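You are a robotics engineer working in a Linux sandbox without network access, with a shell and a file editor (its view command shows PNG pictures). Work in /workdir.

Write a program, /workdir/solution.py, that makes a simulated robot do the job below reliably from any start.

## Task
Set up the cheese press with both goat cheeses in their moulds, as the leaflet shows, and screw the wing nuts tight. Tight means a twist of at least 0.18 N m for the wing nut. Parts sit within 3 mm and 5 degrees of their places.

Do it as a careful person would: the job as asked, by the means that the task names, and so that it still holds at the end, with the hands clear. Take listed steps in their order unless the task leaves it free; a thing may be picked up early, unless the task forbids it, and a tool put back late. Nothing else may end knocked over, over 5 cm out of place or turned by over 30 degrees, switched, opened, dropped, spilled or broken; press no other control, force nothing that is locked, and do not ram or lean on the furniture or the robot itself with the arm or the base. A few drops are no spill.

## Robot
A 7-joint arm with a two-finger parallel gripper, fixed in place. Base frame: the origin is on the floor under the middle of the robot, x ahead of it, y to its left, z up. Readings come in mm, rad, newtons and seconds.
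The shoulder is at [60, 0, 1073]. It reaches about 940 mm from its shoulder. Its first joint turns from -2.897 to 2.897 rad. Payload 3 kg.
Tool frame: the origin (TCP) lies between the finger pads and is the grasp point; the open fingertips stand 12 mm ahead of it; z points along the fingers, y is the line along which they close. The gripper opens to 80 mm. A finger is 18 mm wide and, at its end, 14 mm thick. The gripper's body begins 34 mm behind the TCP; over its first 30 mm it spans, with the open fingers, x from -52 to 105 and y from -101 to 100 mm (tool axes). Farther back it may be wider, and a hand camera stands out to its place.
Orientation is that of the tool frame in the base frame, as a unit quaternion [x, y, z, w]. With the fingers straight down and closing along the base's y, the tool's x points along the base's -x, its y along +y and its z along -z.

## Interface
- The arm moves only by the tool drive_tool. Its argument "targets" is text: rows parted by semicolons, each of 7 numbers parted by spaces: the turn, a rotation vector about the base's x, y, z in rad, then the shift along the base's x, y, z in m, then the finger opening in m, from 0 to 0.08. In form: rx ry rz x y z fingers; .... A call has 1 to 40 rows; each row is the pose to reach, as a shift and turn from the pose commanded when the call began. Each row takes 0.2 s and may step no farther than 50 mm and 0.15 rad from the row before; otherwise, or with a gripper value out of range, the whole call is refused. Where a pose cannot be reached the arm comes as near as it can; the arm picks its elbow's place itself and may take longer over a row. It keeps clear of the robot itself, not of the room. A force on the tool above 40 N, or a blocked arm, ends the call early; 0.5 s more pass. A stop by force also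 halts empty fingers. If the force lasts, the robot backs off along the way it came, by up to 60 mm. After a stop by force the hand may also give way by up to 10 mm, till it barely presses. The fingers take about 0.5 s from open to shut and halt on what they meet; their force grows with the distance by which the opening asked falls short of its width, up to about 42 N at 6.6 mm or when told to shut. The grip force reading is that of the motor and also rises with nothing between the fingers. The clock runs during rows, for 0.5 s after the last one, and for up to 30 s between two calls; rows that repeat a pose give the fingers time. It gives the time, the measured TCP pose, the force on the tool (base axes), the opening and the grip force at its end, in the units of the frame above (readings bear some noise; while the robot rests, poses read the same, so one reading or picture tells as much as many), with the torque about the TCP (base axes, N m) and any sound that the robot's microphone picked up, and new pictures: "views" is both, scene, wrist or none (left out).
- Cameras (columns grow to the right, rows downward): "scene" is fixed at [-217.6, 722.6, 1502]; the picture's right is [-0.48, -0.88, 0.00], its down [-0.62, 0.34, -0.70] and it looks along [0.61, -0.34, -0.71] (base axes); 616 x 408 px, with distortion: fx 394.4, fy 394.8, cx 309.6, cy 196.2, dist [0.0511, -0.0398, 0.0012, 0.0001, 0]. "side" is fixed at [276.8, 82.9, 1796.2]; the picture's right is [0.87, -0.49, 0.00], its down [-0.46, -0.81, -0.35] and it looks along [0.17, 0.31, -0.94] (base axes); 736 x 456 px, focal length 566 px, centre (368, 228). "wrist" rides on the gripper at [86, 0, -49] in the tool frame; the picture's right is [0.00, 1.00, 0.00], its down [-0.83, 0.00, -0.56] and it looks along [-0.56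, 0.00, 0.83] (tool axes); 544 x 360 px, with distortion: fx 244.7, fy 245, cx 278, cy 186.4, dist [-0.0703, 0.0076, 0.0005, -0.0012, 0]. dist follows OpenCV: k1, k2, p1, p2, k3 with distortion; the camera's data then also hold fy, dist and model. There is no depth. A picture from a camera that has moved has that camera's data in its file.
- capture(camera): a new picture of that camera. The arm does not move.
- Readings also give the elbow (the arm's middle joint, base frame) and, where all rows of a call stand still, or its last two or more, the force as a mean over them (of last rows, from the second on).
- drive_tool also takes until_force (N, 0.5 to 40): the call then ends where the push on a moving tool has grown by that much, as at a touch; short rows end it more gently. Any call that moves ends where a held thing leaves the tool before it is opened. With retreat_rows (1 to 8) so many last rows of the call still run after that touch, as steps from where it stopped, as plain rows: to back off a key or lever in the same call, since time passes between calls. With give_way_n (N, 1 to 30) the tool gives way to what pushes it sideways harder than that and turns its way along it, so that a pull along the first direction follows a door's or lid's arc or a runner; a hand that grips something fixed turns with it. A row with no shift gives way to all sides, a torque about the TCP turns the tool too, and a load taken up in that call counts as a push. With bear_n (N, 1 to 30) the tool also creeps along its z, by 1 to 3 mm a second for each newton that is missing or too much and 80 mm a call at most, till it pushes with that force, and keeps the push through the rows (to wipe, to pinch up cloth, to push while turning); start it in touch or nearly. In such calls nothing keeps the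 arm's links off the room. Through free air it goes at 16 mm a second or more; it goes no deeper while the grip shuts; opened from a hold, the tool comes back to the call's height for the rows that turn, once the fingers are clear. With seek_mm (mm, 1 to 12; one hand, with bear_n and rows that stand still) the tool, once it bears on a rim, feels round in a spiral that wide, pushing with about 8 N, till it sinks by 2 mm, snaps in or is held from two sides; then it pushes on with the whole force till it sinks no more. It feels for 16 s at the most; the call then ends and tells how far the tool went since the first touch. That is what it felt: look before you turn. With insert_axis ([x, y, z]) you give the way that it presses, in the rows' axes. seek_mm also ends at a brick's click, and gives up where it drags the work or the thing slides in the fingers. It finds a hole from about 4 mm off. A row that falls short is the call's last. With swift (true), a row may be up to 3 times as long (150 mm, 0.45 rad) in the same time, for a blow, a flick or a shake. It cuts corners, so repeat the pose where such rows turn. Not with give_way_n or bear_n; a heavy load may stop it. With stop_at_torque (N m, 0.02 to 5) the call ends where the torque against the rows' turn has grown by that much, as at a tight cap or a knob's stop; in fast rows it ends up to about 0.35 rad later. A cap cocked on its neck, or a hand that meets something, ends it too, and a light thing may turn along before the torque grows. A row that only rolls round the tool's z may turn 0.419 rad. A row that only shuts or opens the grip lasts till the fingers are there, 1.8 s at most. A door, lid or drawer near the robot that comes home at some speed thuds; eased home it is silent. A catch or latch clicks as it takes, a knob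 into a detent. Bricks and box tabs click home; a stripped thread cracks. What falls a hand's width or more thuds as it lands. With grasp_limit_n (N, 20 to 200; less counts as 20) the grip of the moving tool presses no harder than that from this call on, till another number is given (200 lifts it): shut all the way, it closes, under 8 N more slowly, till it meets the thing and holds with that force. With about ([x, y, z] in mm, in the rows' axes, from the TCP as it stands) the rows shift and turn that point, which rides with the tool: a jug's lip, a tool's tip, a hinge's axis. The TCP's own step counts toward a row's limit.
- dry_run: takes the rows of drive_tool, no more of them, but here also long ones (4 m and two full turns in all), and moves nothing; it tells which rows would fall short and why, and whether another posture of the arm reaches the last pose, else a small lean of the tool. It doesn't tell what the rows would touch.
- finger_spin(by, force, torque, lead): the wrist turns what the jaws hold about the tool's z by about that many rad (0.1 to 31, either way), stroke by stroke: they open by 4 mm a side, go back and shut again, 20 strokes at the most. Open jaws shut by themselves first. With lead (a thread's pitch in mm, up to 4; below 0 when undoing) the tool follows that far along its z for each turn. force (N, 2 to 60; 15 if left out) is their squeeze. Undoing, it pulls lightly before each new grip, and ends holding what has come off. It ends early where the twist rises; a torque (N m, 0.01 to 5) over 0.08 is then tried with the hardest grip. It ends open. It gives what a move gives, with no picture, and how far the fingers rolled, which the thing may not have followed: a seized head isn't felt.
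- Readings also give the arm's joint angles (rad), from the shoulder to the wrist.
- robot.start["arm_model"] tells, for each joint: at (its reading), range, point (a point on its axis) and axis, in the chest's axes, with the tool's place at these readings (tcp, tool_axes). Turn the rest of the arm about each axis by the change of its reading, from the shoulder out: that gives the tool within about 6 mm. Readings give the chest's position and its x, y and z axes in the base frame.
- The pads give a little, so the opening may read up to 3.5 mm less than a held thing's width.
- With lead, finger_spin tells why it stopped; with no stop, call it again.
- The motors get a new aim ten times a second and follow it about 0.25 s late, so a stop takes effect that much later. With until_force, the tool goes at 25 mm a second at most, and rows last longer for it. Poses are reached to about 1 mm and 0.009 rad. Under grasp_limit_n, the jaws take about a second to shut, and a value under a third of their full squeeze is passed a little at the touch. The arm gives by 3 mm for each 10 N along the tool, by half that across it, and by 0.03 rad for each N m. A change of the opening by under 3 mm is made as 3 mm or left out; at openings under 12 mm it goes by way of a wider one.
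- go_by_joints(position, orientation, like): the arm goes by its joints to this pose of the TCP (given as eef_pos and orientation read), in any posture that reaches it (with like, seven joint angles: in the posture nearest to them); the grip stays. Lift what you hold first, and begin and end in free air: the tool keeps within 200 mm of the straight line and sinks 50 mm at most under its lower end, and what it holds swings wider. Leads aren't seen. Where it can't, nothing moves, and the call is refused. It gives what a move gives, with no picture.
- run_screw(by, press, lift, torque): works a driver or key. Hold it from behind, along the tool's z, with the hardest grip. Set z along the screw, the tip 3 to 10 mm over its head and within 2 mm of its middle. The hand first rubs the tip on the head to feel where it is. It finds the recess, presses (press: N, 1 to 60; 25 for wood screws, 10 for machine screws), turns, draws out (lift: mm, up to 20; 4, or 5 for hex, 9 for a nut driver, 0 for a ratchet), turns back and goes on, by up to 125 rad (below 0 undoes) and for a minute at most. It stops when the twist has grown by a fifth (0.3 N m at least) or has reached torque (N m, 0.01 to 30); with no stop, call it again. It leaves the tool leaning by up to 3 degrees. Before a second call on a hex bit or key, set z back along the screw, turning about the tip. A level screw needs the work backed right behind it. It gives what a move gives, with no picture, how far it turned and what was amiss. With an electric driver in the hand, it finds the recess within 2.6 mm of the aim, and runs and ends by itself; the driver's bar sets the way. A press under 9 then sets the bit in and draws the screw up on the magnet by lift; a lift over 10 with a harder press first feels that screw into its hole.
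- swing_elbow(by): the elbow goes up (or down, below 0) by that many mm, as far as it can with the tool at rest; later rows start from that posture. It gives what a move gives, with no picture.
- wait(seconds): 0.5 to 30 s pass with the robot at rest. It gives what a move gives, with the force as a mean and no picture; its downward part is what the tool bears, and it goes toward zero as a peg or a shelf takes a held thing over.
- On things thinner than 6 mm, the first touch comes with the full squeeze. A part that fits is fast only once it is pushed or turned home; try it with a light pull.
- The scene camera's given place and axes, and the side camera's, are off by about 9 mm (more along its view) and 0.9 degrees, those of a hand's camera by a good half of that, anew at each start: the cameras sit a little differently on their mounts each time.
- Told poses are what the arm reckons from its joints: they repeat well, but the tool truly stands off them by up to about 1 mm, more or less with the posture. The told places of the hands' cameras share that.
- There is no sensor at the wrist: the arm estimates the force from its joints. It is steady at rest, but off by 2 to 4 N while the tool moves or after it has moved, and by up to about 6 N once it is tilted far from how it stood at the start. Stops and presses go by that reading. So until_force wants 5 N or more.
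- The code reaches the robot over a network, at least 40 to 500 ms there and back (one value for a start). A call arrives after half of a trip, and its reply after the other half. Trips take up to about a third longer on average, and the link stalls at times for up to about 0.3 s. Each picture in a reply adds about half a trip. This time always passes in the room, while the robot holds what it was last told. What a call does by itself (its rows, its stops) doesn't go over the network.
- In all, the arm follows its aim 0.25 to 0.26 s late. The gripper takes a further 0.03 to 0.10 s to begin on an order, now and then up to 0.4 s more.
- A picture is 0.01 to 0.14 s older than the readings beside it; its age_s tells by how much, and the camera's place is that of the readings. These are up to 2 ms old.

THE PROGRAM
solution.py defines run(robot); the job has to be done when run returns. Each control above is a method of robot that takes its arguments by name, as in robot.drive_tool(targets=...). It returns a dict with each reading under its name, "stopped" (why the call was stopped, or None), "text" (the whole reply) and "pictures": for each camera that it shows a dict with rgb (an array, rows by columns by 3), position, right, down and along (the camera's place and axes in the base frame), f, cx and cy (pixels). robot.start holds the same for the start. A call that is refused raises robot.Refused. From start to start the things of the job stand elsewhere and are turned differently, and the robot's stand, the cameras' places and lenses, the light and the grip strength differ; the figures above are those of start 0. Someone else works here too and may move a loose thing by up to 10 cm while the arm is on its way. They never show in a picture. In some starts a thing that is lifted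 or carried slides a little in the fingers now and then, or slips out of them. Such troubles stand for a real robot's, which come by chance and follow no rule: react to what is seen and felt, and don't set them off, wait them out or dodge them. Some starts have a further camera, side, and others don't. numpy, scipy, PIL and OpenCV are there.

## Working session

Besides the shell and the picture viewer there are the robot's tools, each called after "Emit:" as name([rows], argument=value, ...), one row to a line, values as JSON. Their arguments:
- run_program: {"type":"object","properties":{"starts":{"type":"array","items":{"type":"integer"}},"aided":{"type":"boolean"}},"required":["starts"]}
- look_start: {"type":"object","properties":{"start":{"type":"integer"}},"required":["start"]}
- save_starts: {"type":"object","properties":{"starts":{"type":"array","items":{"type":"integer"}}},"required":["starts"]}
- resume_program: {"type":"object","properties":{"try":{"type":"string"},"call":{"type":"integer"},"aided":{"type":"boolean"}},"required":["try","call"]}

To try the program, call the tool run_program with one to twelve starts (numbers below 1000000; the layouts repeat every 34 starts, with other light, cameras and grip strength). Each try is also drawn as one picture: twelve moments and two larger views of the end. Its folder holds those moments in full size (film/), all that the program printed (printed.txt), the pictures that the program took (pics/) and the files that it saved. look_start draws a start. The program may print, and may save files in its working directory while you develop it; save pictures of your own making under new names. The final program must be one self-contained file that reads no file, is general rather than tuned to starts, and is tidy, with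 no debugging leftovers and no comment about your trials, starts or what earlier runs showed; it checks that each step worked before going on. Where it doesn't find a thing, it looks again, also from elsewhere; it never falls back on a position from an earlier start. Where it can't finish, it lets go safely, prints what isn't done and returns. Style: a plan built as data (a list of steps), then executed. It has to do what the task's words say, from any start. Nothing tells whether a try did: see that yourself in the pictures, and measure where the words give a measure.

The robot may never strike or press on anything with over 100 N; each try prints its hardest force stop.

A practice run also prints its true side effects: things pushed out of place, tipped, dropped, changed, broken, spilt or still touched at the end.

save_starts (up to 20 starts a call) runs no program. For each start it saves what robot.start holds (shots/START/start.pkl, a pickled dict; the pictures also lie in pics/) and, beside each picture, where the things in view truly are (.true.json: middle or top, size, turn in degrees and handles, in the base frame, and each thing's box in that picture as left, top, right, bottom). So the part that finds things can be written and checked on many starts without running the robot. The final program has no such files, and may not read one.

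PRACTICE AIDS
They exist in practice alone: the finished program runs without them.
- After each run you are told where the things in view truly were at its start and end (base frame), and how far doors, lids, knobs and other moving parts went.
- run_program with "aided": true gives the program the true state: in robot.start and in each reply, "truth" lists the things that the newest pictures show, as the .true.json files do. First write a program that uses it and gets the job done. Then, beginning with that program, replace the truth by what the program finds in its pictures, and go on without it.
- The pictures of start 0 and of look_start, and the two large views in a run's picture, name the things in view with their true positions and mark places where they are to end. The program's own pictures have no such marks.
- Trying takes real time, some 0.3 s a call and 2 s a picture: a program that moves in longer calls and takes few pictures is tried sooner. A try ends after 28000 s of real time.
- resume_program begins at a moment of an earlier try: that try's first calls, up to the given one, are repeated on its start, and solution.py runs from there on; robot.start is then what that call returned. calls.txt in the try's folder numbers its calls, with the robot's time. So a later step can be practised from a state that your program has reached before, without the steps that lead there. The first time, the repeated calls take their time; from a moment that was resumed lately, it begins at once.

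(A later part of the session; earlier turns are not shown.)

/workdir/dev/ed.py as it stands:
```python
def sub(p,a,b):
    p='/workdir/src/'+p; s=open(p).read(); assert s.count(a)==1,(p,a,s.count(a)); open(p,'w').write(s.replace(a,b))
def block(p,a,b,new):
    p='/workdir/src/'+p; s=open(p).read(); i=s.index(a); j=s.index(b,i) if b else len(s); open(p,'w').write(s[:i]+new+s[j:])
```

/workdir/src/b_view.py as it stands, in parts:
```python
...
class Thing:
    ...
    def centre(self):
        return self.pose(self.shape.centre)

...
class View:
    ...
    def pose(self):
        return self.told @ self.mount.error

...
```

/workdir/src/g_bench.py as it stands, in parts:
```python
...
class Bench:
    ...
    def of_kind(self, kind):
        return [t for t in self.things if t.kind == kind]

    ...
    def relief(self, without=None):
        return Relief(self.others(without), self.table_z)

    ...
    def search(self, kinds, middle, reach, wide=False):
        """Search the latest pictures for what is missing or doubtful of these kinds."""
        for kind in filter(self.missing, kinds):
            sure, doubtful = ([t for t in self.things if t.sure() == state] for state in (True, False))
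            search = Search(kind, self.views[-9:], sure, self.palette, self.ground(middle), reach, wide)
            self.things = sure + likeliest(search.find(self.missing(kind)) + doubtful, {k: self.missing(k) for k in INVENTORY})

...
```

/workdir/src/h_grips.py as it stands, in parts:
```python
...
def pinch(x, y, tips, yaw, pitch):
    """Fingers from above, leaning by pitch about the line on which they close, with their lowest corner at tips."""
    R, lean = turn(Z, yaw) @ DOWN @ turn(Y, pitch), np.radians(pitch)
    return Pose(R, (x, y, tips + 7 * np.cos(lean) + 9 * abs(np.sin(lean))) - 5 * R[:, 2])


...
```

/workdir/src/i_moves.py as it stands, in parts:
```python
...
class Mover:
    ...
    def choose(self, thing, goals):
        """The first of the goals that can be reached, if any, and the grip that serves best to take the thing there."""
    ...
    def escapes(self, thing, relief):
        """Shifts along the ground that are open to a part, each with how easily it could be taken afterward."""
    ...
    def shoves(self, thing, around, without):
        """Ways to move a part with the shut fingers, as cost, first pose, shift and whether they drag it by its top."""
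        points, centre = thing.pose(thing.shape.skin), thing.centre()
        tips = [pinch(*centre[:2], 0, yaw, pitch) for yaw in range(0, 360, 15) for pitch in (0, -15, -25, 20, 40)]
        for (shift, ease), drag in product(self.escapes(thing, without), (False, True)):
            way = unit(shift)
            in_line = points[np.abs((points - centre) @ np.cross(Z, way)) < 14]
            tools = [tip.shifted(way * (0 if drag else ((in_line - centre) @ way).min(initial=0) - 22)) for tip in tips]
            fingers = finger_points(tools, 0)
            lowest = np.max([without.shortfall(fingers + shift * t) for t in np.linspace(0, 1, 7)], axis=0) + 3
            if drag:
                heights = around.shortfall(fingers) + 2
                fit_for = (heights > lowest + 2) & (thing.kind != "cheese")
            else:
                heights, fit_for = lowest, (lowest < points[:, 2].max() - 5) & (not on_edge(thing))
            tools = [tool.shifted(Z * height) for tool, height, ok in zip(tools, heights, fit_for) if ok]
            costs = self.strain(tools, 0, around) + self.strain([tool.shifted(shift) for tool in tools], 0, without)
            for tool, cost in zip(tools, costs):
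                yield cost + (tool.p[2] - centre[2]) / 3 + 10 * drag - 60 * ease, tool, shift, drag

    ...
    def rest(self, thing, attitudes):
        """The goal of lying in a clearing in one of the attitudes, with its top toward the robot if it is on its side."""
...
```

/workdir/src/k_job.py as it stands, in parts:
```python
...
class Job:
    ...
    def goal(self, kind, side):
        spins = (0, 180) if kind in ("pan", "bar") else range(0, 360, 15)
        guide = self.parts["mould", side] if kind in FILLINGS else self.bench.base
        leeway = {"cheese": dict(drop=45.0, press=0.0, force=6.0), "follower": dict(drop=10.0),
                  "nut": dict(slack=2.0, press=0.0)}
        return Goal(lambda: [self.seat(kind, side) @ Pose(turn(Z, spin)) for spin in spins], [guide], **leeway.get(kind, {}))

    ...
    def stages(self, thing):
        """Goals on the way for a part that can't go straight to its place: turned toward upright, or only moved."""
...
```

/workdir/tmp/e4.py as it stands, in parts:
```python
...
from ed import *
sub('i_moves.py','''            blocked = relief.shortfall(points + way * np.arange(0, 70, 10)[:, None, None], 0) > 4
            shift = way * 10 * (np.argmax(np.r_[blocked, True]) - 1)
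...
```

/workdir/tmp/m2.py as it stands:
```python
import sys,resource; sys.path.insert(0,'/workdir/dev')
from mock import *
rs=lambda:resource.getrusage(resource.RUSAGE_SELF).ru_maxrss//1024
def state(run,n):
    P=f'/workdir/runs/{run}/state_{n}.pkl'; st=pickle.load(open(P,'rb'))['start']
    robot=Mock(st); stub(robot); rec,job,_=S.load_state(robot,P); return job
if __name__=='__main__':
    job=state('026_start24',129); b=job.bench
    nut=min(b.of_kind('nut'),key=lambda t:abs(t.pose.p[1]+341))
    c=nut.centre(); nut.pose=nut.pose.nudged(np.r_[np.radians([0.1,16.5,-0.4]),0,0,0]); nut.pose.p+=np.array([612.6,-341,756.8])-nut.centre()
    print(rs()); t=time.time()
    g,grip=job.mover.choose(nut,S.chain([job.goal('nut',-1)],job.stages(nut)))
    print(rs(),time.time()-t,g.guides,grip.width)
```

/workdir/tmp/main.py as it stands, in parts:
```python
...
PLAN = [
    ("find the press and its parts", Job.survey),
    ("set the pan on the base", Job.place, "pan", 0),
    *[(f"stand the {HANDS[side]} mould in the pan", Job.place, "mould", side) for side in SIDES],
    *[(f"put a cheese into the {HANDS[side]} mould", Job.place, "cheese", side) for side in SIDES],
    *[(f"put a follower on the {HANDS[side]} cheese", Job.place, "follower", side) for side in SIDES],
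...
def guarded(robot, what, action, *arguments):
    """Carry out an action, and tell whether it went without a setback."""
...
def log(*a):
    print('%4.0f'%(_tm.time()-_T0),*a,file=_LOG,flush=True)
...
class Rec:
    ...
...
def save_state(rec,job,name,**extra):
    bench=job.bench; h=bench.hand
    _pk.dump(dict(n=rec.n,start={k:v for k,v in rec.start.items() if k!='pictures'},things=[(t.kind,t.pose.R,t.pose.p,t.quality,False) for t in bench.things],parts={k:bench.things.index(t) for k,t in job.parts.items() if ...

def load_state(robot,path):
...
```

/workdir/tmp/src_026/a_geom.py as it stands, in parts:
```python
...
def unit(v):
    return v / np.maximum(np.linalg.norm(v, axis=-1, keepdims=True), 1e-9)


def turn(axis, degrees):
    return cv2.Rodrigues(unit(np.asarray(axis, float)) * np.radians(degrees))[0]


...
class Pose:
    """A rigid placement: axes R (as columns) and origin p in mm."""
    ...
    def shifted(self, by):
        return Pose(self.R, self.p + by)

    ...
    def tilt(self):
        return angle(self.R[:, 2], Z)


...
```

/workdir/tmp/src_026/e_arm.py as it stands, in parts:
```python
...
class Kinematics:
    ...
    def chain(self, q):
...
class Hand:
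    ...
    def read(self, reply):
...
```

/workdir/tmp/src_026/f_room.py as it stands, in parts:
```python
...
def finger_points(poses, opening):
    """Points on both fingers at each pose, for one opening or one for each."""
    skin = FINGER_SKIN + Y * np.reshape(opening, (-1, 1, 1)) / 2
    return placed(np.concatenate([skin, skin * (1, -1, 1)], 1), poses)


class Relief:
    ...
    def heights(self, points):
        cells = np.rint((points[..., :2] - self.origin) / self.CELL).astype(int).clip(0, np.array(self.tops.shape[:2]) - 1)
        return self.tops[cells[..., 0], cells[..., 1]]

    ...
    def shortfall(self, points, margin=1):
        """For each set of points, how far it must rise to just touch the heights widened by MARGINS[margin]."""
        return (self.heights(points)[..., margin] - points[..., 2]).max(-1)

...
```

```bash
cd /workdir && cat > tmp/e5.py <<'EOF'
import sys; sys.path.insert(0,'dev')
from ed import *
block('i_moves.py','''        tips = [pinch(*centre[:2], 0''','''            fingers = finger_points(tools, 0)''','''        tips = [pinch(*centre[:2], 0, yaw, pitch) for yaw in range(0, 360, 15) for pitch in (0, -15, -25, 20, 35, 50)]
        for (shift, ease), ahead in product(self.escapes(thing, without), (None, 0, 8, 16)):
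            way, drag = unit(shift), ahead is not None
            in_line = points[np.abs((points - centre) @ np.cross(Z, way)) < 14]
            tools = [tip.shifted(way * (ahead if drag else ((in_line - centre) @ way).min(initial=0) - 22)) for tip in tips]
''')
sub('i_moves.py','''yield cost + (tool.p[2] - centre[2]) / 3 + 10 * drag - 60 * ease, tool, shift, drag''','''cost += (10 + ahead / 2 if drag else (tool.p[2] - centre[2]) / 3) - 60 * ease
                yield cost, tool, shift, drag''')
EOF
python3 tmp/e5.py; ./mkfull.sh; sed -i '/^around,without/,$d' tmp/m3.py; python3 tmp/m3.py
cat > tmp/m4.py <<'EOF'
# coverage of dropped parts around the finished press
import sys; sys.path.insert(0,'/workdir/tmp')
from m2 import *
np.set_printoptions(precision=0,suppress=True,linewidth=200)
rng=np.random.default_rng(int(sys.argv[1])); kind=sys.argv[2]
import glob,re
res=[]
for trial in range(int(sys.argv[3])):
    d=rng.choice(['026_start22','026_start23','026_start25','026_start26','026_start27','026_start28','026_start30','026_start32','026_start11'])
    what={'nut':'set a wing nut on the left','follower':'put a follower on the right','cheese':'put a cheese into the right','mould':'stand the right mould'}[kind]
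    n=int(re.search('STEP '+what+r'.* call (\d+)',open(f'/workdir/runs/{d}/log.txt').read())[1])
    job=state(d,n); b=job.bench; m=job.mover
    t=[x for x in b.of_kind(kind) if x not in job.parts.values()][0]; rel=b.relief(t)
    while True:
        u,v=rng.uniform(-175,175),rng.uniform(-110,110)
        if kind=='nut': R=turn(Z,rng.uniform(0,360))@[turn(X,90)@turn(Z,17.8),turn(X,90)@turn(Z,-17.8),turn(X,123),np.eye(3)][rng.choice(4,p=(.35,.35,.15,.15))]
        else: R=turn(Z,rng.uniform(0,360))@[np.eye(3),turn(X,112 if kind=='follower' else 90)][rng.choice(2)]
        p=Pose(R,b.base.pose((u,v,0))-R@t.shape.centre); pts=p(t.shape.points); p.p[2]+=rel.shortfall(pts,0); h=p(t.shape.points)[:,2].min()-740
        level=rel.heights(pts)[...,0]
        if h<16 and np.abs(level-740-h).max()<1.5 and np.hypot(max(abs(u)-120,0),max(abs(v)-55,0))<t.shape.radius+15: break
    t.pose=p; out=[]; t0=time.time()
    for _ in range(4):
        g,grip=m.choose(t,S.chain([job.goal(kind,1)],job.stages(t)))
        if g: out.append('final' if g.guides else 'rest'); break
        c,tool,sh,drag=min(m.shoves(t,b.relief(),b.relief(t)),key=lambda w:w[0],default=[np.inf]*4)
        if c==np.inf: out.append('STUCK'); break
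        out.append('drag' if drag else 'push'); t.pose=t.pose.shifted(sh*0.85); t.pose.p[2]+=rel.shortfall(t.pose(t.shape.points),0)
    print(d[4:],'u%.0f v%.0f h%.0f tilt%.0f'%(u,v,h,p.tilt()),*out,'%.0fs'%(time.time()-t0),flush=True)
EOF
export OMP_NUM_THREADS=1; (timeout 500 python3 tmp/m4.py 1 nut 30 > tmp/c1.txt 2>&1 & timeout 500 python3 tmp/m4.py 2 nut 30 > tmp/c2.txt 2>&1; wait); paste tmp/c1.txt tmp/c2.txt | column -t -s$'\t'
```

```text
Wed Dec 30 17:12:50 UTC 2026
121 1.6450717449188232 None
522 2.5064079761505127 121
7.9 [555.83 -16.08 781.02] [-0.54  0.54 -0.64] [ 34.64 -20.     0.  ] True
9.0 [554.11 -17.07 776.61] [-0.2   0.74 -0.64] [ 34.64 -20.     0.  ] True
9.1 [557.24 -13.35 782.22] [-0.66  0.38 -0.64] [ 57.96 -15.53   0.  ] True
9.2 [555.61 -14.8  781.4 ] [-0.5   0.29 -0.82] [ 34.64 -20.     0.  ] True
9.4 [556.63 -14.15 781.02] [-0.54  0.54 -0.64] [ 57.96 -15.53   0.  ] Truebash: column: command not found
```

```bash
cd /workdir && paste tmp/c1.txt tmp/c2.txt
```

```text
start27 u126 v83 h0 tilt90 rest 2s	start32 u4 v86 h0 tilt90 rest 2s
start27 u-24 v81 h0 tilt123 rest 2s	start25 u33 v80 h0 tilt0 final 2s
start25 u-85 v-94 h0 tilt123 rest 2s	start26 u36 v-85 h0 tilt123 rest 1s
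start26 u69 v-82 h0 tilt90 final 1s	start28 u150 v63 h0 tilt90 final 1s
start27 u0 v-93 h0 tilt90 rest 2s	start27 u115 v-86 h0 tilt0 final 2s
start28 u154 v-66 h0 tilt123 final 1s	start22 u-75 v90 h0 tilt90 rest 3s
start32 u-13 v85 h0 tilt90 rest 2s	start30 u-145 v-54 h0 tilt90 rest 2s
start26 u-56 v82 h0 tilt90 final 1s	start23 u83 v84 h0 tilt90 final 1s
start11 u43 v-84 h0 tilt90 rest 2s	start23 u80 v90 h0 tilt123 final 1s
start11 u-131 v67 h0 tilt90 rest 1s	start22 u-92 v-93 h0 tilt90 final 1s
start23 u-78 v91 h0 tilt90 rest 1s	start30 u41 v-75 h0 tilt90 rest 1s
start28 u67 v73 h0 tilt0 rest 2s	start30 u83 v-70 h0 tilt90 rest 1s
start28 u22 v81 h0 tilt90 final 2s	start11 u36 v92 h0 tilt90 rest 2s
start32 u-37 v-80 h0 tilt90 rest 2s	start30 u146 v70 h0 tilt90 rest 1s
start27 u19 v94 h0 tilt90 rest 2s	start26 u62 v-82 h0 tilt90 rest 2s
start23 u141 v-89 h0 tilt90 rest 2s	start25 u131 v-66 h0 tilt90 rest 2s
start26 u130 v-80 h0 tilt90 rest 2s	start22 u-86 v-74 h0 tilt90 rest 1s
start11 u1 v95 h0 tilt123 final 2s	start28 u142 v-58 h0 tilt90 rest 1s
start23 u128 v91 h0 tilt0 final 2s	start27 u66 v-87 h0 tilt0 final 2s
start27 u-53 v-92 h0 tilt90 final 2s	start23 u-123 v93 h0 tilt90 rest 2s
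start25 u8 v78 h0 tilt90 rest 2s	start25 u123 v-72 h0 tilt0 final 2s
start28 u-118 v71 h0 tilt90 rest 1s	start23 u-58 v85 h0 tilt0 final 2s
start32 u72 v80 h0 tilt0 final 2s	start28 u149 v3 h0 tilt90 rest 1s
start25 u-116 v-93 h0 tilt0 final 2s	start28 u144 v-85 h0 tilt90 rest 1s
start11 u66 v80 h0 tilt123 rest 2s	start25 u-7 v80 h0 tilt90 rest 1s
start27 u89 v-93 h0 tilt123 rest 2s	start28 u-46 v75 h0 tilt90 rest 1s
start27 u-110 v72 h0 tilt90 rest 2s	start11 u64 v87 h0 tilt0 final 2s
start30 u-56 v-86 h0 tilt90 rest 2s	start23 u68 v-89 h0 tilt123 rest 1s
start11 u88 v-79 h0 tilt123 rest 1s	start32 u95 v80 h0 tilt123 rest 1s
start27 u-107 v91 h0 tilt123 rest 1s	start30 u31 v-70 h0 tilt0 final 2s
```

```bash
cd /workdir && cat > dev/rest.py <<'EOF'


# ---- dev only: go on from a saved state (tmp/resume.json: start -> [run, call, number of steps])
import json as _js
def run(robot):
    start=_os.getcwd().split('start')[-1].split('_')[0]; d,n,count=_js.load(open('/workdir/tmp/resume.json'))[start]
    rec,job,S=load_state(robot,f'/workdir/runs/{d}_start{start}/state_{n}.pkl')
    first=[s[0] for s in PLAN].index(S['step'])
    try:
        for what,action,*a in PLAN[first:first+count]:
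            for _ in range(4):
                log('STEP',what,'call',rec.n)
                if not job.mover.held: save_state(rec,job,str(rec.n),step=what)
                if guarded(rec,what,action,job,*a): break
                guarded(rec,'free the hand',job.mover.recover)
            else: break
    except Exception:
        import traceback; print(traceback.format_exc()[-900:])
    log('END',[(t['name'][-4:],t['centre'],t['tilt']) for t in rec.truth]); rec.save()
EOF
cat > mkrest.sh <<'EOF'
#!/bin/bash
cd /workdir; cat src/z_run.py dev/trace.py dev/rest.py > tmp/main.py; ./build.sh tmp/main.py; (cd tmp; python3 -c "import sys; sys.path.insert(0,'..'); import solution"); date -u
EOF
chmod +x mkrest.sh; echo '{"23":["026",172,1],"33":["026",131,1]}' > tmp/resume.json; export OMP_NUM_THREADS=1; (timeout 400 python3 tmp/m4.py 1 follower 14 > tmp/c1.txt 2>&1 & timeout 400 python3 tmp/m4.py 2 cheese 14 > tmp/c2.txt 2>&1; wait;  timeout 150 python3 tmp/m4.py 2 mould 14 > tmp/c3.txt 2>&1); paste tmp/c1.txt tmp/c2.txt tmp/c3.txt; ./mkrest.sh
```

```text
start27 u-16 v-81 h0 tilt0 final 0s	start32 u-22 v86 h0 tilt0 final 1s	start32 u47 v103 h0 tilt0 final 0s
start11 u-108 v-92 h0 tilt112 rest 1s	start32 u-99 v-88 h0 tilt90 push final 5s	start26 u-40 v104 h0 tilt90 final 0s
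start30 u-85 v-94 h0 tilt112 push rest 9s	start27 u-15 v88 h0 tilt90 rest 0s	start22 u117 v-88 h0 tilt0 final 0s
start30 u69 v-82 h0 tilt0 final 0s	start26 u36 v-85 h0 tilt0 final 0s	start27 u42 v1 h16 tilt0 final 0s
start26 u-46 v-86 h0 tilt0 final 0s	start32 u115 v-86 h0 tilt0 final 1s	start32 u100 v-107 h0 tilt0 final 0s
start25 u34 v92 h0 tilt0 final 0s	start27 u40 v-91 h0 tilt90 rest 1s	start22 u40 v-91 h0 tilt90 final 0s
start27 u-102 v89 h0 tilt112 push push rest 24s	start22 u111 v-84 h0 tilt0 final 1s	start22 u111 v-84 h0 tilt0 final 0s
start25 u-8 v-82 h0 tilt0 final 0s	start11 u-106 v-96 h0 tilt0 final 1s	start11 u-106 v-96 h0 tilt0 final 0s
start23 u60 v76 h0 tilt112 drag push rest 20s	start26 u82 v-97 h0 tilt0 final 1s	start26 u82 v-97 h0 tilt0 final 0s
start32 u114 v-96 h0 tilt112 push final 11s	start25 u-3 v-95 h0 tilt0 final 1s	start25 u-70 v-98 h0 tilt90 final 0s
start11 u-56 v82 h0 tilt0 final 0s	start26 u-117 v-83 h0 tilt0 final 1s	start26 u121 v-99 h0 tilt0 final 0s
start28 u100 v91 h0 tilt112 rest 0s	start30 u-61 v-90 h0 tilt90 final 0s	start25 u-5 v100 h0 tilt90 final 0s
start30 u51 v98 h0 tilt112 rest 0s	start22 u38 v-79 h0 tilt0 final 1s	start23 u110 v92 h0 tilt0 final 0s
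start11 u-152 v-73 h0 tilt112 push rest 7s	start26 u55 v84 h0 tilt0 final 1s	start26 u-44 v107 h0 tilt0 final 0s
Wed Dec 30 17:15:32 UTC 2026
```

Emit:
resume_program(try="026_start23", call=172, aided=true)

```text
start 23: the program ran to its end; ended at 1145 s after 151 calls; force stops 0; side effects: none; picture: runs/027_start23/film.png
truly, at the start (base frame, mm): cheese press base middle [533.0, 119.0, 802.0], turned -94.0 degrees; whey pan middle [486.0, 508.0, 757.0], turned 71.0 degrees; cheese mould middle [509.0, 336.0, 775.0], turned 43.0 degrees; fresh goat cheese middle [663.0, -174.0, 765.0], turned -2.0 degrees; wooden follower middle [670.0, -243.0, 765.0], turned -80.0 degrees; cheese mould middle [617.0, 339.0, 775.0], turned 165.0 degrees; fresh goat cheese middle [506.0, -180.0, 765.0], turned -90.0 degrees; wooden follower middle [599.0, -206.0, 768.0], turned 171.0 degrees; pressure bar middle [686.0, 405.0, 763.0], turned -90.0 degrees; wing nut middle [698.0, -28.0, 749.0], turned -34.0 degrees; wing nut middle [574.0, -44.0, 757.0], turned 1.0 degrees; mould board middle [591.0, 405.0, 748.0], turned -90.0 degrees
truly, at the end (base frame, mm): cheese press base middle [533.0, 119.0, 802.0], turned -93.0 degrees; whey pan middle [534.0, 119.0, 764.0], turned 87.0 degrees; cheese mould middle [536.0, 161.0, 786.0], turned -157.0 degrees; fresh goat cheese middle [531.0, 75.0, 780.0], turned -45.0 degrees; wooden follower middle [532.0, 75.0, 817.0], turned 117.0 degrees; cheese mould middle [532.0, 76.0, 786.0], turned -162.0 degrees; fresh goat cheese middle [536.0, 163.0, 780.0], turned -125.0 degrees; wooden follower middle [537.0, 160.0, 817.0], turned -166.0 degrees; pressure bar middle [533.0, 120.0, 844.0], turned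 -93.0 degrees; wing nut middle [539.0, 221.0, 871.0], turned -3.0 degrees; wing nut middle [527.0, 17.0, 870.0], turned -4.0 degrees; curd board middle [581.0, -135.0, 744.0], turned -90.0 degrees; cheese press leaflet middle [858.0, 164.0, 873.0], turned -91.0 degrees; mould board middle [591.0, 405.0, 748.0], turned -90.0 degrees
Moving the nut to where it can be taken.
Looking for the nut again.
Moving the nut to where it can be taken.
Looking for the nut again.
Moving the nut to where it can be taken.
Looking for the nut again.
Moving the nut to where it can be taken.
Looking for the nut again.
Moving the nut to where it can be taken.
Looking for the nut again.
Moving the nut to where it can be taken.
Trying to set a wing nut on the right rod: the nut does not stay in its place.
Looking for the nut again.
Moving the nut to where it can be taken.
Looking for the nut again.
Moving the nut to where it can be taken.
Looking for the nut again.
Moving the nut to where it can be taken.
Looking for the nut again.
```

Emit:
resume_program(try="026_start33", call=131, aided=true)

```text
start 33: the program ran to its end; ended at 847 s after 158 calls; force stops 0; side effects: none; picture: runs/028_start33/film.png
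truly, at the start (base frame, mm): cheese press base middle [552.0, 373.0, 802.0], turned -53.0 degrees; whey pan middle [301.0, 522.0, 757.0], turned 108.0 degrees; cheese mould middle [320.0, 712.0, 775.0], turned -47.0 degrees; fresh goat cheese middle [669.0, 188.0, 765.0], turned -45.0 degrees; wooden follower middle [705.0, 248.0, 768.0], turned -47.0 degrees; cheese mould middle [390.0, 599.0, 775.0], turned -36.0 degrees; fresh goat cheese middle [733.0, 125.0, 765.0], turned -45.0 degrees; wooden follower middle [880.0, 181.0, 765.0], turned 7.0 degrees; pressure bar middle [424.0, 743.0, 758.0], turned 147.0 degrees; wing nut middle [749.0, 353.0, 749.0], turned 56.0 degrees; wing nut middle [773.0, 309.0, 757.0], turned 85.0 degrees; mould board middle [371.0, 613.0, 748.0], turned -46.0 degrees
truly, at the end (base frame, mm): cheese press base middle [552.0, 373.0, 802.0], turned -53.0 degrees; whey pan middle [553.0, 373.0, 764.0], turned 127.0 degrees; cheese mould middle [579.0, 341.0, 786.0], turned -147.0 degrees; fresh goat cheese middle [580.0, 342.0, 780.0], turned -120.0 degrees; wooden follower middle [528.0, 407.0, 817.0], turned 129.0 degrees; cheese mould middle [528.0, 407.0, 786.0], turned -61.0 degrees; fresh goat cheese middle [528.0, 406.0, 780.0], turned -15.0 degrees; wooden follower middle [579.0, 341.0, 817.0], turned -99.0 degrees; pressure bar middle [553.0, 373.0, 844.0], turned -53.0 degrees; wing nut middle [749.0, 353.0, 749.0], turned 56.0 degrees; wing nut middle [772.0, 306.0, 757.0], turned 85.0 degrees; cheese press leaflet middle [753.0, 570.0, 873.0], turned -45.0 degrees; curd board middle [754.0, 210.0, 744.0], turned -45.0 degrees; mould board middle [371.0, 613.0, 748.0], turned -46.0 degrees
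Looking for the bar again.
Moving the bar to where it can be taken.
Looking for the bar again.
Moving the bar to where it can be taken.
Looking for the bar again.
Moving the bar to where it can be taken.
Looking for the bar again.
Moving the bar to where it can be taken.
Looking for the bar again.
Moving the bar to where it can be taken.
Looking for the bar again.
Moving the bar to where it can be taken.
Trying to lay the bar over the rods: the bar does not stay in its place.
Looking for the bar again.
Moving the bar to where it can be taken.
Looking for the bar again.
Moving the bar to where it can be taken.
Looking for the bar again.
Moving the bar to where it can be taken.
Looking for the bar again.
Moving the bar to where it can be taken.
Looking for the bar again.
```

```bash
cd /workdir; head -42 runs/027_start23/log.txt | cut -c1-165; grep -h "INSPECT nut True\|CHOOSE" runs/027_start23/log.txt | cut -c1-130
```

```text
 562 STEP set a wing nut on the right rod call 172
 564 #173 drive 4 {'views': 'wrist'} t514 [508.5 -23.8 845.4] F[0.0 0.8 -0.9] M-0.27 w79.9 g0.1 q3 0.18 q7 -1.60 
 568 #174 drive 13 {'views': 'wrist'} t518 [558.4 -19.3 852.7] F[-2.2 2.1 -0.2] M-0.21 w79.9 g0.1 q3 0.11 q7 -2.42 
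 569 INSPECT nut True q0.80 [546.1 -9.4 751.7] d[-0.1 0.0 -0.0] r[0.1 -0.2 0.2] tilt 74 roll -28 err[0.1 -1.4 -0.3] tilt 74.0/75
 570 NOCHOICE nut
 579 #175 drive 35 {'views': 'wrist'} t528 [556.0 -15.8 801.8] F[-1.2 -2.5 -3.2] M-0.23 w0.0 g23.1 q3 -0.14 q7 0.29 
 579 REFIT nut q0.72 d[0.0 0.0 -0.0] r[0.0 -0.0 0.0] err[0.1 -1.4 -0.3] tilt 74.0/75
 580 #176 drive 4 {'until_force': 8} t530 [555.6 -15.8 780.6] F[-0.6 -0.2 -0.8] M-0.12 w0.0 g23.4 q3 -0.13 q7 0.27 
 586 #177 drive 17 {'until_force': 6} t534 [556.3 -16.1 774.1] F[-1.2 -1.1 -0.4] M-0.18 w0.0 g22.4 q3 -0.13 q7 0.27 stopped in row 16: the force on the tool changed 
 590 #178 drive 12 {'until_force': 12} t538 [590.1 -35.1 774.1] F[-0.1 -2.7 -3.8] M-0.25 w0.0 g22.7 q3 -0.13 q7 0.29 
 591 #179 drive 1  t539 [590.1 -35.1 777.8] F[0.2 -2.1 -5.1] M-0.28 w0.0 g22.5 q3 -0.13 q7 0.30 
 593 #180 drive 5  t541 [590.2 -35.8 823.4] F[-3.1 -2.7 -3.8] M-0.58 w0.0 g22.6 q3 -0.13 q7 0.32 
 597 #181 drive 11 {'views': 'wrist'} t544 [600.2 -24.8 817.1] F[0.6 0.6 -1.9] M-0.01 w79.9 g0.0 q3 -0.14 q7 -0.06 
 602 #182 drive 15 {'views': 'wrist'} t548 [596.6 -29.1 817.4] F[-0.1 2.1 -3.2] M-0.08 w79.9 g0.0 q3 -0.38 q7 1.22 
 604 #183 swing  {'by': 200} t550 [596.6 -29.3 817.4] F[0.2 2.5 -2.7] M-0.13 w79.9 g0.1 q3 -0.17 q7 1.31 
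 610 INSPECT nut False q0.80 [571.6 -24.1 751.7] d[0.0 0.0 0.0] r[0.0 0.0 0.0] tilt 74 roll -28 err[28.6 -14.1 -0.3] tilt 74.0/76
 618 #185 drive 11 {'views': 'wrist'} t559 [603.0 31.7 926.9] F[0.3 0.1 -2.8] M0.03 w79.9 g0.1 q3 -0.11 q7 1.10 
 622 #186 drive 12 {'views': 'wrist'} t562 [505.3 -20.3 926.4] F[1.0 1.4 -3.3] M-0.19 w79.9 g0.1 q3 -0.10 q7 0.01 
 627 #187 drive 12 {'views': 'wrist'} t566 [598.3 -82.0 926.8] F[-0.1 -1.5 -3.1] M-0.15 w79.9 g0.1 q3 -0.08 q7 -1.15 
 634 REFOUND nut q0.00 [543.2 -11.7 751.5] tilt 78 roll 27
 643 #188 drive 14 {'views': 'wrist'} t578 [579.7 -28.1 845.7] F[0.8 0.0 -2.4] M0.07 w79.9 g0.1 q3 0.04 q7 -1.75 
 646 #189 drive 10 {'views': 'wrist'} t581 [505.7 -26.0 845.1] F[0.4 1.5 -1.7] M-0.21 w79.9 g0.0 q3 0.14 q7 -1.51 
 647 INSPECT nut True q0.82 [543.5 -11.5 751.5] d[0.3 0.3 -0.4] r[95.2 -147.0 -40.6] tilt 76 roll -26 err[0.5 -1.5 -0.5] tilt 76.0/76
 649 NOCHOICE nut
 657 #190 drive 28 {'views': 'wrist'} t591 [554.5 -14.6 800.3] F[-0.2 -1.3 -0.4] M-0.14 w0.0 g26.4 q3 0.07 q7 0.27 
 657 REFIT nut q0.76 d[0.0 -0.0 -0.0] r[-0.0 -0.0 -0.0] err[0.5 -1.5 -0.5] tilt 76.0/76
 659 #191 drive 4 {'until_force': 8} t593 [554.6 -14.6 780.9] F[-0.5 -2.7 -0.9] M-0.13 w0.0 g25.4 q3 0.07 q7 0.25 
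 664 #192 drive 17 {'until_force': 6} t597 [555.0 -15.7 774.6] F[-0.2 -3.5 0.1] M-0.13 w0.0 g25.6 q3 0.07 q7 0.25 stopped in row 16: the force on the tool changed by
 668 #193 drive 16 {'until_force': 12} t601 [612.5 -31.0 774.3] F[-1.6 -2.4 -2.0] M-0.30 w0.0 g25.2 q3 0.06 q7 0.28 
 669 #194 drive 1  t602 [612.5 -31.2 778.4] F[-0.9 -2.6 -2.8] M-0.39 w0.0 g25.5 q3 0.06 q7 0.28 
 670 #195 drive 5  t604 [612.3 -30.9 823.3] F[1.0 -2.3 -3.1] M-0.32 w0.0 g25.2 q3 0.07 q7 0.29 
 673 #196 drive 10 {'views': 'wrist'} t607 [620.2 -25.4 816.8] F[0.3 -1.1 -2.1] M-0.16 w79.9 g0.1 q3 0.06 q7 0.03 
 677 #197 drive 18 {'views': 'wrist'} t612 [615.6 -20.7 818.4] F[0.1 -0.2 -2.0] M-0.11 w79.9 g0.0 q3 0.36 q7 -1.59 
 678 #198 swing  {'by': 200} t613 [615.7 -20.8 818.5] F[0.1 1.2 -2.4] M-0.01 w79.9 g0.2 q3 0.17 q7 -1.67 
 683 INSPECT nut False q0.82 [591.9 -24.4 751.5] d[0.0 0.0 0.0] r[0.0 0.0 0.0] tilt 76 roll -26 err[49.9 -10.4 0.5] tilt 76.0/79
 689 #200 drive 11 {'views': 'wrist'} t621 [637.7 -91.0 919.4] F[0.1 0.9 -2.9] M-0.04 w79.9 g0.1 q3 0.10 q7 -1.45 
 692 #201 drive 13 {'views': 'wrist'} t625 [529.1 -43.7 925.8] F[1.9 1.2 -2.0] M-0.09 w79.9 g0.1 q3 0.04 q7 -0.39 
 696 #202 drive 16 {'views': 'wrist'} t629 [623.2 32.1 926.8] F[-0.5 0.3 -1.4] M-0.18 w79.9 g0.1 q3 -0.01 q7 1.12 
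 697 REFOUND nut q0.00 [540.6 -16.1 754.0] tilt 87 roll -15
 704 #203 drive 28 {'views': 'wrist'} t638 [503.4 -30.6 847.9] F[-1.6 1.3 -0.4] M-0.19 w79.9 g0.0 q3 0.23 q7 -1.77 
 707 #204 drive 13 {'views': 'wrist'} t642 [552.4 -26.1 855.2] F[0.9 1.3 -1.1] M-0.12 w79.9 g0.1 q3 -0.03 q7 -2.47 
 708 INSPECT nut True q0.77 [542.3 -14.4 751.0] d[2.3 2.4 -4.7] r[12.3 -3.1 3.2] tilt 79 roll -25 err[0.3 -0.4 0.0] tilt 78.5/79
 569 INSPECT nut True q0.80 [546.1 -9.4 751.7] d[-0.1 0.0 -0.0] r[0.1 -0.2 0.2] tilt 74 roll -28 err[0.1 -1.4 -0.3] tilt 74.0/75
 647 INSPECT nut True q0.82 [543.5 -11.5 751.5] d[0.3 0.3 -0.4] r[95.2 -147.0 -40.6] tilt 76 roll -26 err[0.5 -1.5 -0.5] tilt 76.0
 708 INSPECT nut True q0.77 [542.3 -14.4 751.0] d[2.3 2.4 -4.7] r[12.3 -3.1 3.2] tilt 79 roll -25 err[0.3 -0.4 0.0] tilt 78.5/79
 771 INSPECT nut True q0.79 [542.2 -14.7 751.0] d[0.3 -0.2 0.1] r[1.0 0.6 -0.3] tilt 79 roll -25 err[0.2 -1.7 0.0] tilt 78.7/79
 840 INSPECT nut True q0.77 [542.7 -13.8 751.0] d[3.4 3.3 -7.8] r[17.9 -5.6 5.0] tilt 78 roll -25 err[0.7 -0.8 -0.0] tilt 78.3/78
 918 INSPECT nut True q0.77 [543.3 -13.6 751.1] d[1.9 3.2 -6.0] r[11.1 -3.9 1.5] tilt 78 roll -25 err[0.3 -0.6 0.1] tilt 77.9/78
1008 INSPECT nut True q0.78 [544.1 -13.6 751.2] d[3.9 4.1 -8.8] r[20.8 -6.8 6.8] tilt 78 roll -25 err[0.1 -0.6 0.2] tilt 77.6/78
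1104 INSPECT nut True q0.75 [544.4 -12.8 751.3] d[0.4 0.4 0.0] r[1.1 0.3 0.1] tilt 77 roll -26 err[0.4 -0.8 0.3] tilt 76.8/77
1188 INSPECT nut True q0.80 [564.2 -15.0 751.0] d[-0.1 0.1 0.1] r[-0.4 -4.0 -2.6] tilt 78 roll -25 err[0.2 -1.0 -0.0] tilt 77.5/77
1253 INSPECT nut True q0.86 [575.4 -10.1 748.9] d[-0.1 -0.0 -0.1] r[-0.1 0.4 0.7] tilt 91 roll -17 err[0.4 -1.1 -0.1] tilt 90.6/90
1255 CHOOSE nut rest w32 o52 c4.9 makeshift lean 45
1297 INSPECT nut True q0.75 [581.2 -95.0 756.7] d[0.3 0.1 -0.7] r[0.0 -0.2 0.2] tilt 90 roll -18 err[0.2 -1.0 -0.3] tilt 90.2/90
1299 CHOOSE nut final w45 o65 c5.3  lean 0
```

```bash
cd /workdir && head -32 runs/028_start33/log.txt | cut -c1-165; grep -h "INSPECT bar True\|CHOOSE" runs/028_start33/log.txt | cut -c1-130
```

```text
 412 STEP lay the bar over the rods call 131
 415 #132 drive 11 {'views': 'wrist'} t386 [410.5 574.6 921.5] F[-0.8 -1.2 0.6] M0.02 w79.6 g0.0 q3 0.07 q7 -1.81 
 420 #133 drive 17 {'views': 'wrist'} t390 [318.3 533.1 920.4] F[0.2 -1.9 2.9] M0.03 w79.6 g0.0 q3 -0.17 q7 -0.05 
 424 #134 drive 12 {'views': 'wrist'} t394 [309.0 642.6 921.3] F[0.1 -0.7 0.4] M0.01 w79.6 g0.1 q3 -0.28 q7 1.02 
 426 REFOUND bar q0.00 [345.4 587.6 763.0] tilt 80 roll 0
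 430 #135 drive 4 {'views': 'wrist'} t398 [335.6 623.0 878.6] F[-2.0 -0.5 -0.5] M0.17 w79.6 g0.1 q3 -0.28 q7 0.98 
 434 #136 drive 13 {'views': 'wrist'} t401 [333.6 563.0 880.8] F[-0.6 -0.8 0.9] M0.03 w79.6 g0.0 q3 -0.14 q7 -0.07 
 435 INSPECT bar True q0.88 [344.2 585.8 763.3] d[3.8 11.1 1.5] r[158.8 -61.1 0.0] tilt 90 roll -0 err[1.2 -0.2 0.3] tilt 89.8/90
 437 #137 drive 2 {'views': 'wrist'} t403 [332.1 560.9 880.6] F[-0.2 0.3 1.5] M0.06 w79.6 g0.1 q3 -0.15 q7 -0.06 
 441 #138 drive 13 {'views': 'wrist'} t407 [377.1 599.9 878.8] F[-0.4 -2.2 1.1] M0.13 w79.6 g0.1 q3 0.03 q7 -1.06 
 442 INSPECT bar True q0.89 [344.4 585.6 763.4] d[-4.8 -13.2 0.1] r[-167.3 64.2 0.1] tilt 89 roll -0 err[1.4 -0.4 0.4] tilt 89.4/90
 442 NOCHOICE bar
 452 #139 drive 22 {'views': 'wrist'} t415 [344.2 584.7 813.4] F[-0.7 0.0 -0.5] M0.09 w0.0 g21.2 q3 -0.31 q7 0.91 
 452 REFIT bar q0.88 d[-0.0 -0.1 0.1] r[-0.2 0.1 0.0] err[1.4 -0.5 0.4] tilt 89.6/90
 453 #140 drive 4 {'until_force': 8} t417 [344.2 585.5 792.4] F[-0.2 -0.2 -0.3] M0.08 w0.0 g21.2 q3 -0.30 q7 0.92 
 456 #141 drive 16 {'until_force': 6} t419 [344.3 585.8 790.3] F[-0.8 1.4 0.4] M0.08 w0.0 g21.3 q3 -0.30 q7 0.92 stopped in row 9: the force on the tool changed by a
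 461 #142 drive 17 {'until_force': 12} t423 [301.6 543.4 789.9] F[0.4 0.5 0.6] M-0.05 w0.0 g21.4 q3 -0.29 q7 0.93 
 462 #143 drive 1  t424 [301.8 543.2 794.2] F[-1.4 -2.0 1.1] M-0.07 w0.0 g21.1 q3 -0.30 q7 0.93 
 464 #144 drive 5  t426 [301.5 543.0 839.0] F[-1.3 0.1 0.5] M0.18 w0.0 g20.9 q3 -0.33 q7 0.97 
 466 #145 drive 4 {'views': 'wrist'} t428 [282.1 547.5 881.2] F[1.5 -1.1 0.9] M0.19 w79.6 g0.0 q3 -0.34 q7 0.95 
 467 #146 swing  {'by': 200} t429 [282.2 547.5 881.3] F[1.5 -1.1 0.9] M0.19 w79.6 g0.1 q3 -0.34 q7 0.95 
 467 #147 swing  {'by': 200} t430 [282.2 547.5 881.3] F[1.5 -1.1 0.9] M0.17 w79.6 g0.1 q3 -0.34 q7 0.95 
 468 #148 swing  {'by': 200} t430 [282.2 547.5 881.3] F[1.5 -1.1 0.9] M0.19 w79.6 g0.1 q3 -0.34 q7 0.95 
 473 #150 drive 17 {'views': 'wrist'} t435 [333.4 561.6 881.3] F[-2.6 -0.4 -0.9] M0.11 w79.6 g0.0 q3 -0.07 q7 -0.75 
 474 INSPECT bar False q0.89 [309.1 550.3 763.4] d[0.0 0.0 0.0] r[0.0 0.0 0.0] tilt 90 roll -0 err[-31.9 -33.7 0.4] tilt 89.6/90
 477 #151 drive 4 {'views': 'wrist'} t437 [352.2 543.6 945.2] F[-1.6 -0.7 -1.5] M0.21 w79.6 g0.1 q3 -0.07 q7 -0.78 
 482 #152 drive 16 {'views': 'wrist'} t442 [250.3 521.1 937.6] F[-0.9 -0.4 -0.6] M0.01 w79.6 g0.1 q3 -0.22 q7 0.73 
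 485 #153 drive 10 {'views': 'wrist'} t444 [269.4 621.8 930.9] F[-1.9 -1.6 0.0] M0.13 w79.6 g0.1 q3 -0.25 q7 1.39 
 487 REFOUND bar q0.00 [342.4 586.6 762.7] tilt 80 roll -0
 491 #154 drive 5 {'views': 'wrist'} t448 [334.0 629.4 875.5] F[-0.8 -0.5 1.6] M0.08 w79.6 g0.1 q3 -0.28 q7 1.33 
 495 #155 drive 13 {'views': 'wrist'} t452 [323.0 567.9 880.3] F[-1.1 -0.4 0.6] M0.07 w79.6 g0.1 q3 -0.11 q7 0.31 
 496 INSPECT bar True q0.90 [341.5 584.4 763.1] d[-0.9 -2.3 1.5] r[-9.0 3.4 -0.1] tilt 90 roll 0 err[0.5 0.4 0.1] tilt 89.6/90
 435 INSPECT bar True q0.88 [344.2 585.8 763.3] d[3.8 11.1 1.5] r[158.8 -61.1 0.0] tilt 90 roll -0 err[1.2 -0.2 0.3] tilt 89.8/90
 442 INSPECT bar True q0.89 [344.4 585.6 763.4] d[-4.8 -13.2 0.1] r[-167.3 64.2 0.1] tilt 89 roll -0 err[1.4 -0.4 0.4] tilt 89.4/9
 496 INSPECT bar True q0.90 [341.5 584.4 763.1] d[-0.9 -2.3 1.5] r[-9.0 3.4 -0.1] tilt 90 roll 0 err[0.5 0.4 0.1] tilt 89.6/90
 545 INSPECT bar True q0.88 [339.9 582.8 762.7] d[-0.8 -2.2 0.8] r[-8.6 3.1 -0.1] tilt 90 roll 0 err[0.9 -0.2 -0.3] tilt 89.5/90
 593 INSPECT bar True q0.89 [339.8 583.0 762.8] d[-1.0 -2.8 1.4] r[-11.2 4.2 -0.0] tilt 90 roll 0 err[0.8 0.0 -0.2] tilt 89.7/90
 640 INSPECT bar True q0.90 [335.7 582.5 762.9] d[-0.7 -2.5 1.4] r[-9.5 3.5 -0.1] tilt 90 roll 0 err[0.7 0.5 -0.1] tilt 89.7/90
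 688 INSPECT bar True q0.89 [333.9 582.1 762.8] d[-1.3 -2.8 1.3] r[-11.2 4.1 -0.1] tilt 90 roll 0 err[0.9 0.1 -0.2] tilt 89.5/90
 737 INSPECT bar True q0.90 [333.0 582.2 763.0] d[-1.1 -2.6 1.3] r[-9.7 3.6 -0.1] tilt 90 roll 0 err[1.0 0.2 -0.0] tilt 89.5/90
 785 INSPECT bar True q0.88 [332.0 581.8 762.7] d[-0.8 -2.5 1.2] r[-9.6 3.5 -0.1] tilt 90 roll 0 err[1.0 0.8 -0.3] tilt 89.6/90
 833 INSPECT bar True q0.90 [327.3 580.4 763.3] d[-4.7 -12.9 -0.2] r[-168.1 62.5 0.0] tilt 90 roll -0 err[1.3 0.4 0.3] tilt 89.6/9
 885 INSPECT bar True q0.90 [327.1 580.3 763.0] d[-1.2 -3.1 1.5] r[-12.3 4.7 0.0] tilt 90 roll 0 err[1.1 0.3 0.0] tilt 89.6/90
 938 INSPECT bar True q0.81 [308.7 561.7 755.1] d[-0.0 0.1 0.0] r[0.4 -0.1 0.0] tilt 1 roll -0 err[0.7 0.7 0.1] tilt 0.8/180
 940 CHOOSE bar final w30 o44 c2.7  lean 1
```

```bash
cd /workdir && ls && wc -l src/*.py && cat tmp/resume.json
```

```text
build.sh
cover.sh
dev
mk.sh
mkfull.sh
mkrest.sh
pics
runs
shots
solution.py
src
start0
tmp
  156 src/a_geom.py
  209 src/b_view.py
   64 src/c_shapes.py
  197 src/d_find.py
  157 src/e_arm.py
  140 src/f_room.py
  206 src/g_bench.py
   88 src/h_grips.py
  258 src/i_moves.py
   88 src/j_screw.py
  143 src/k_job.py
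   43 src/z_run.py
 1749 total
{"23":["026",172,1],"33":["026",131,1]}
```

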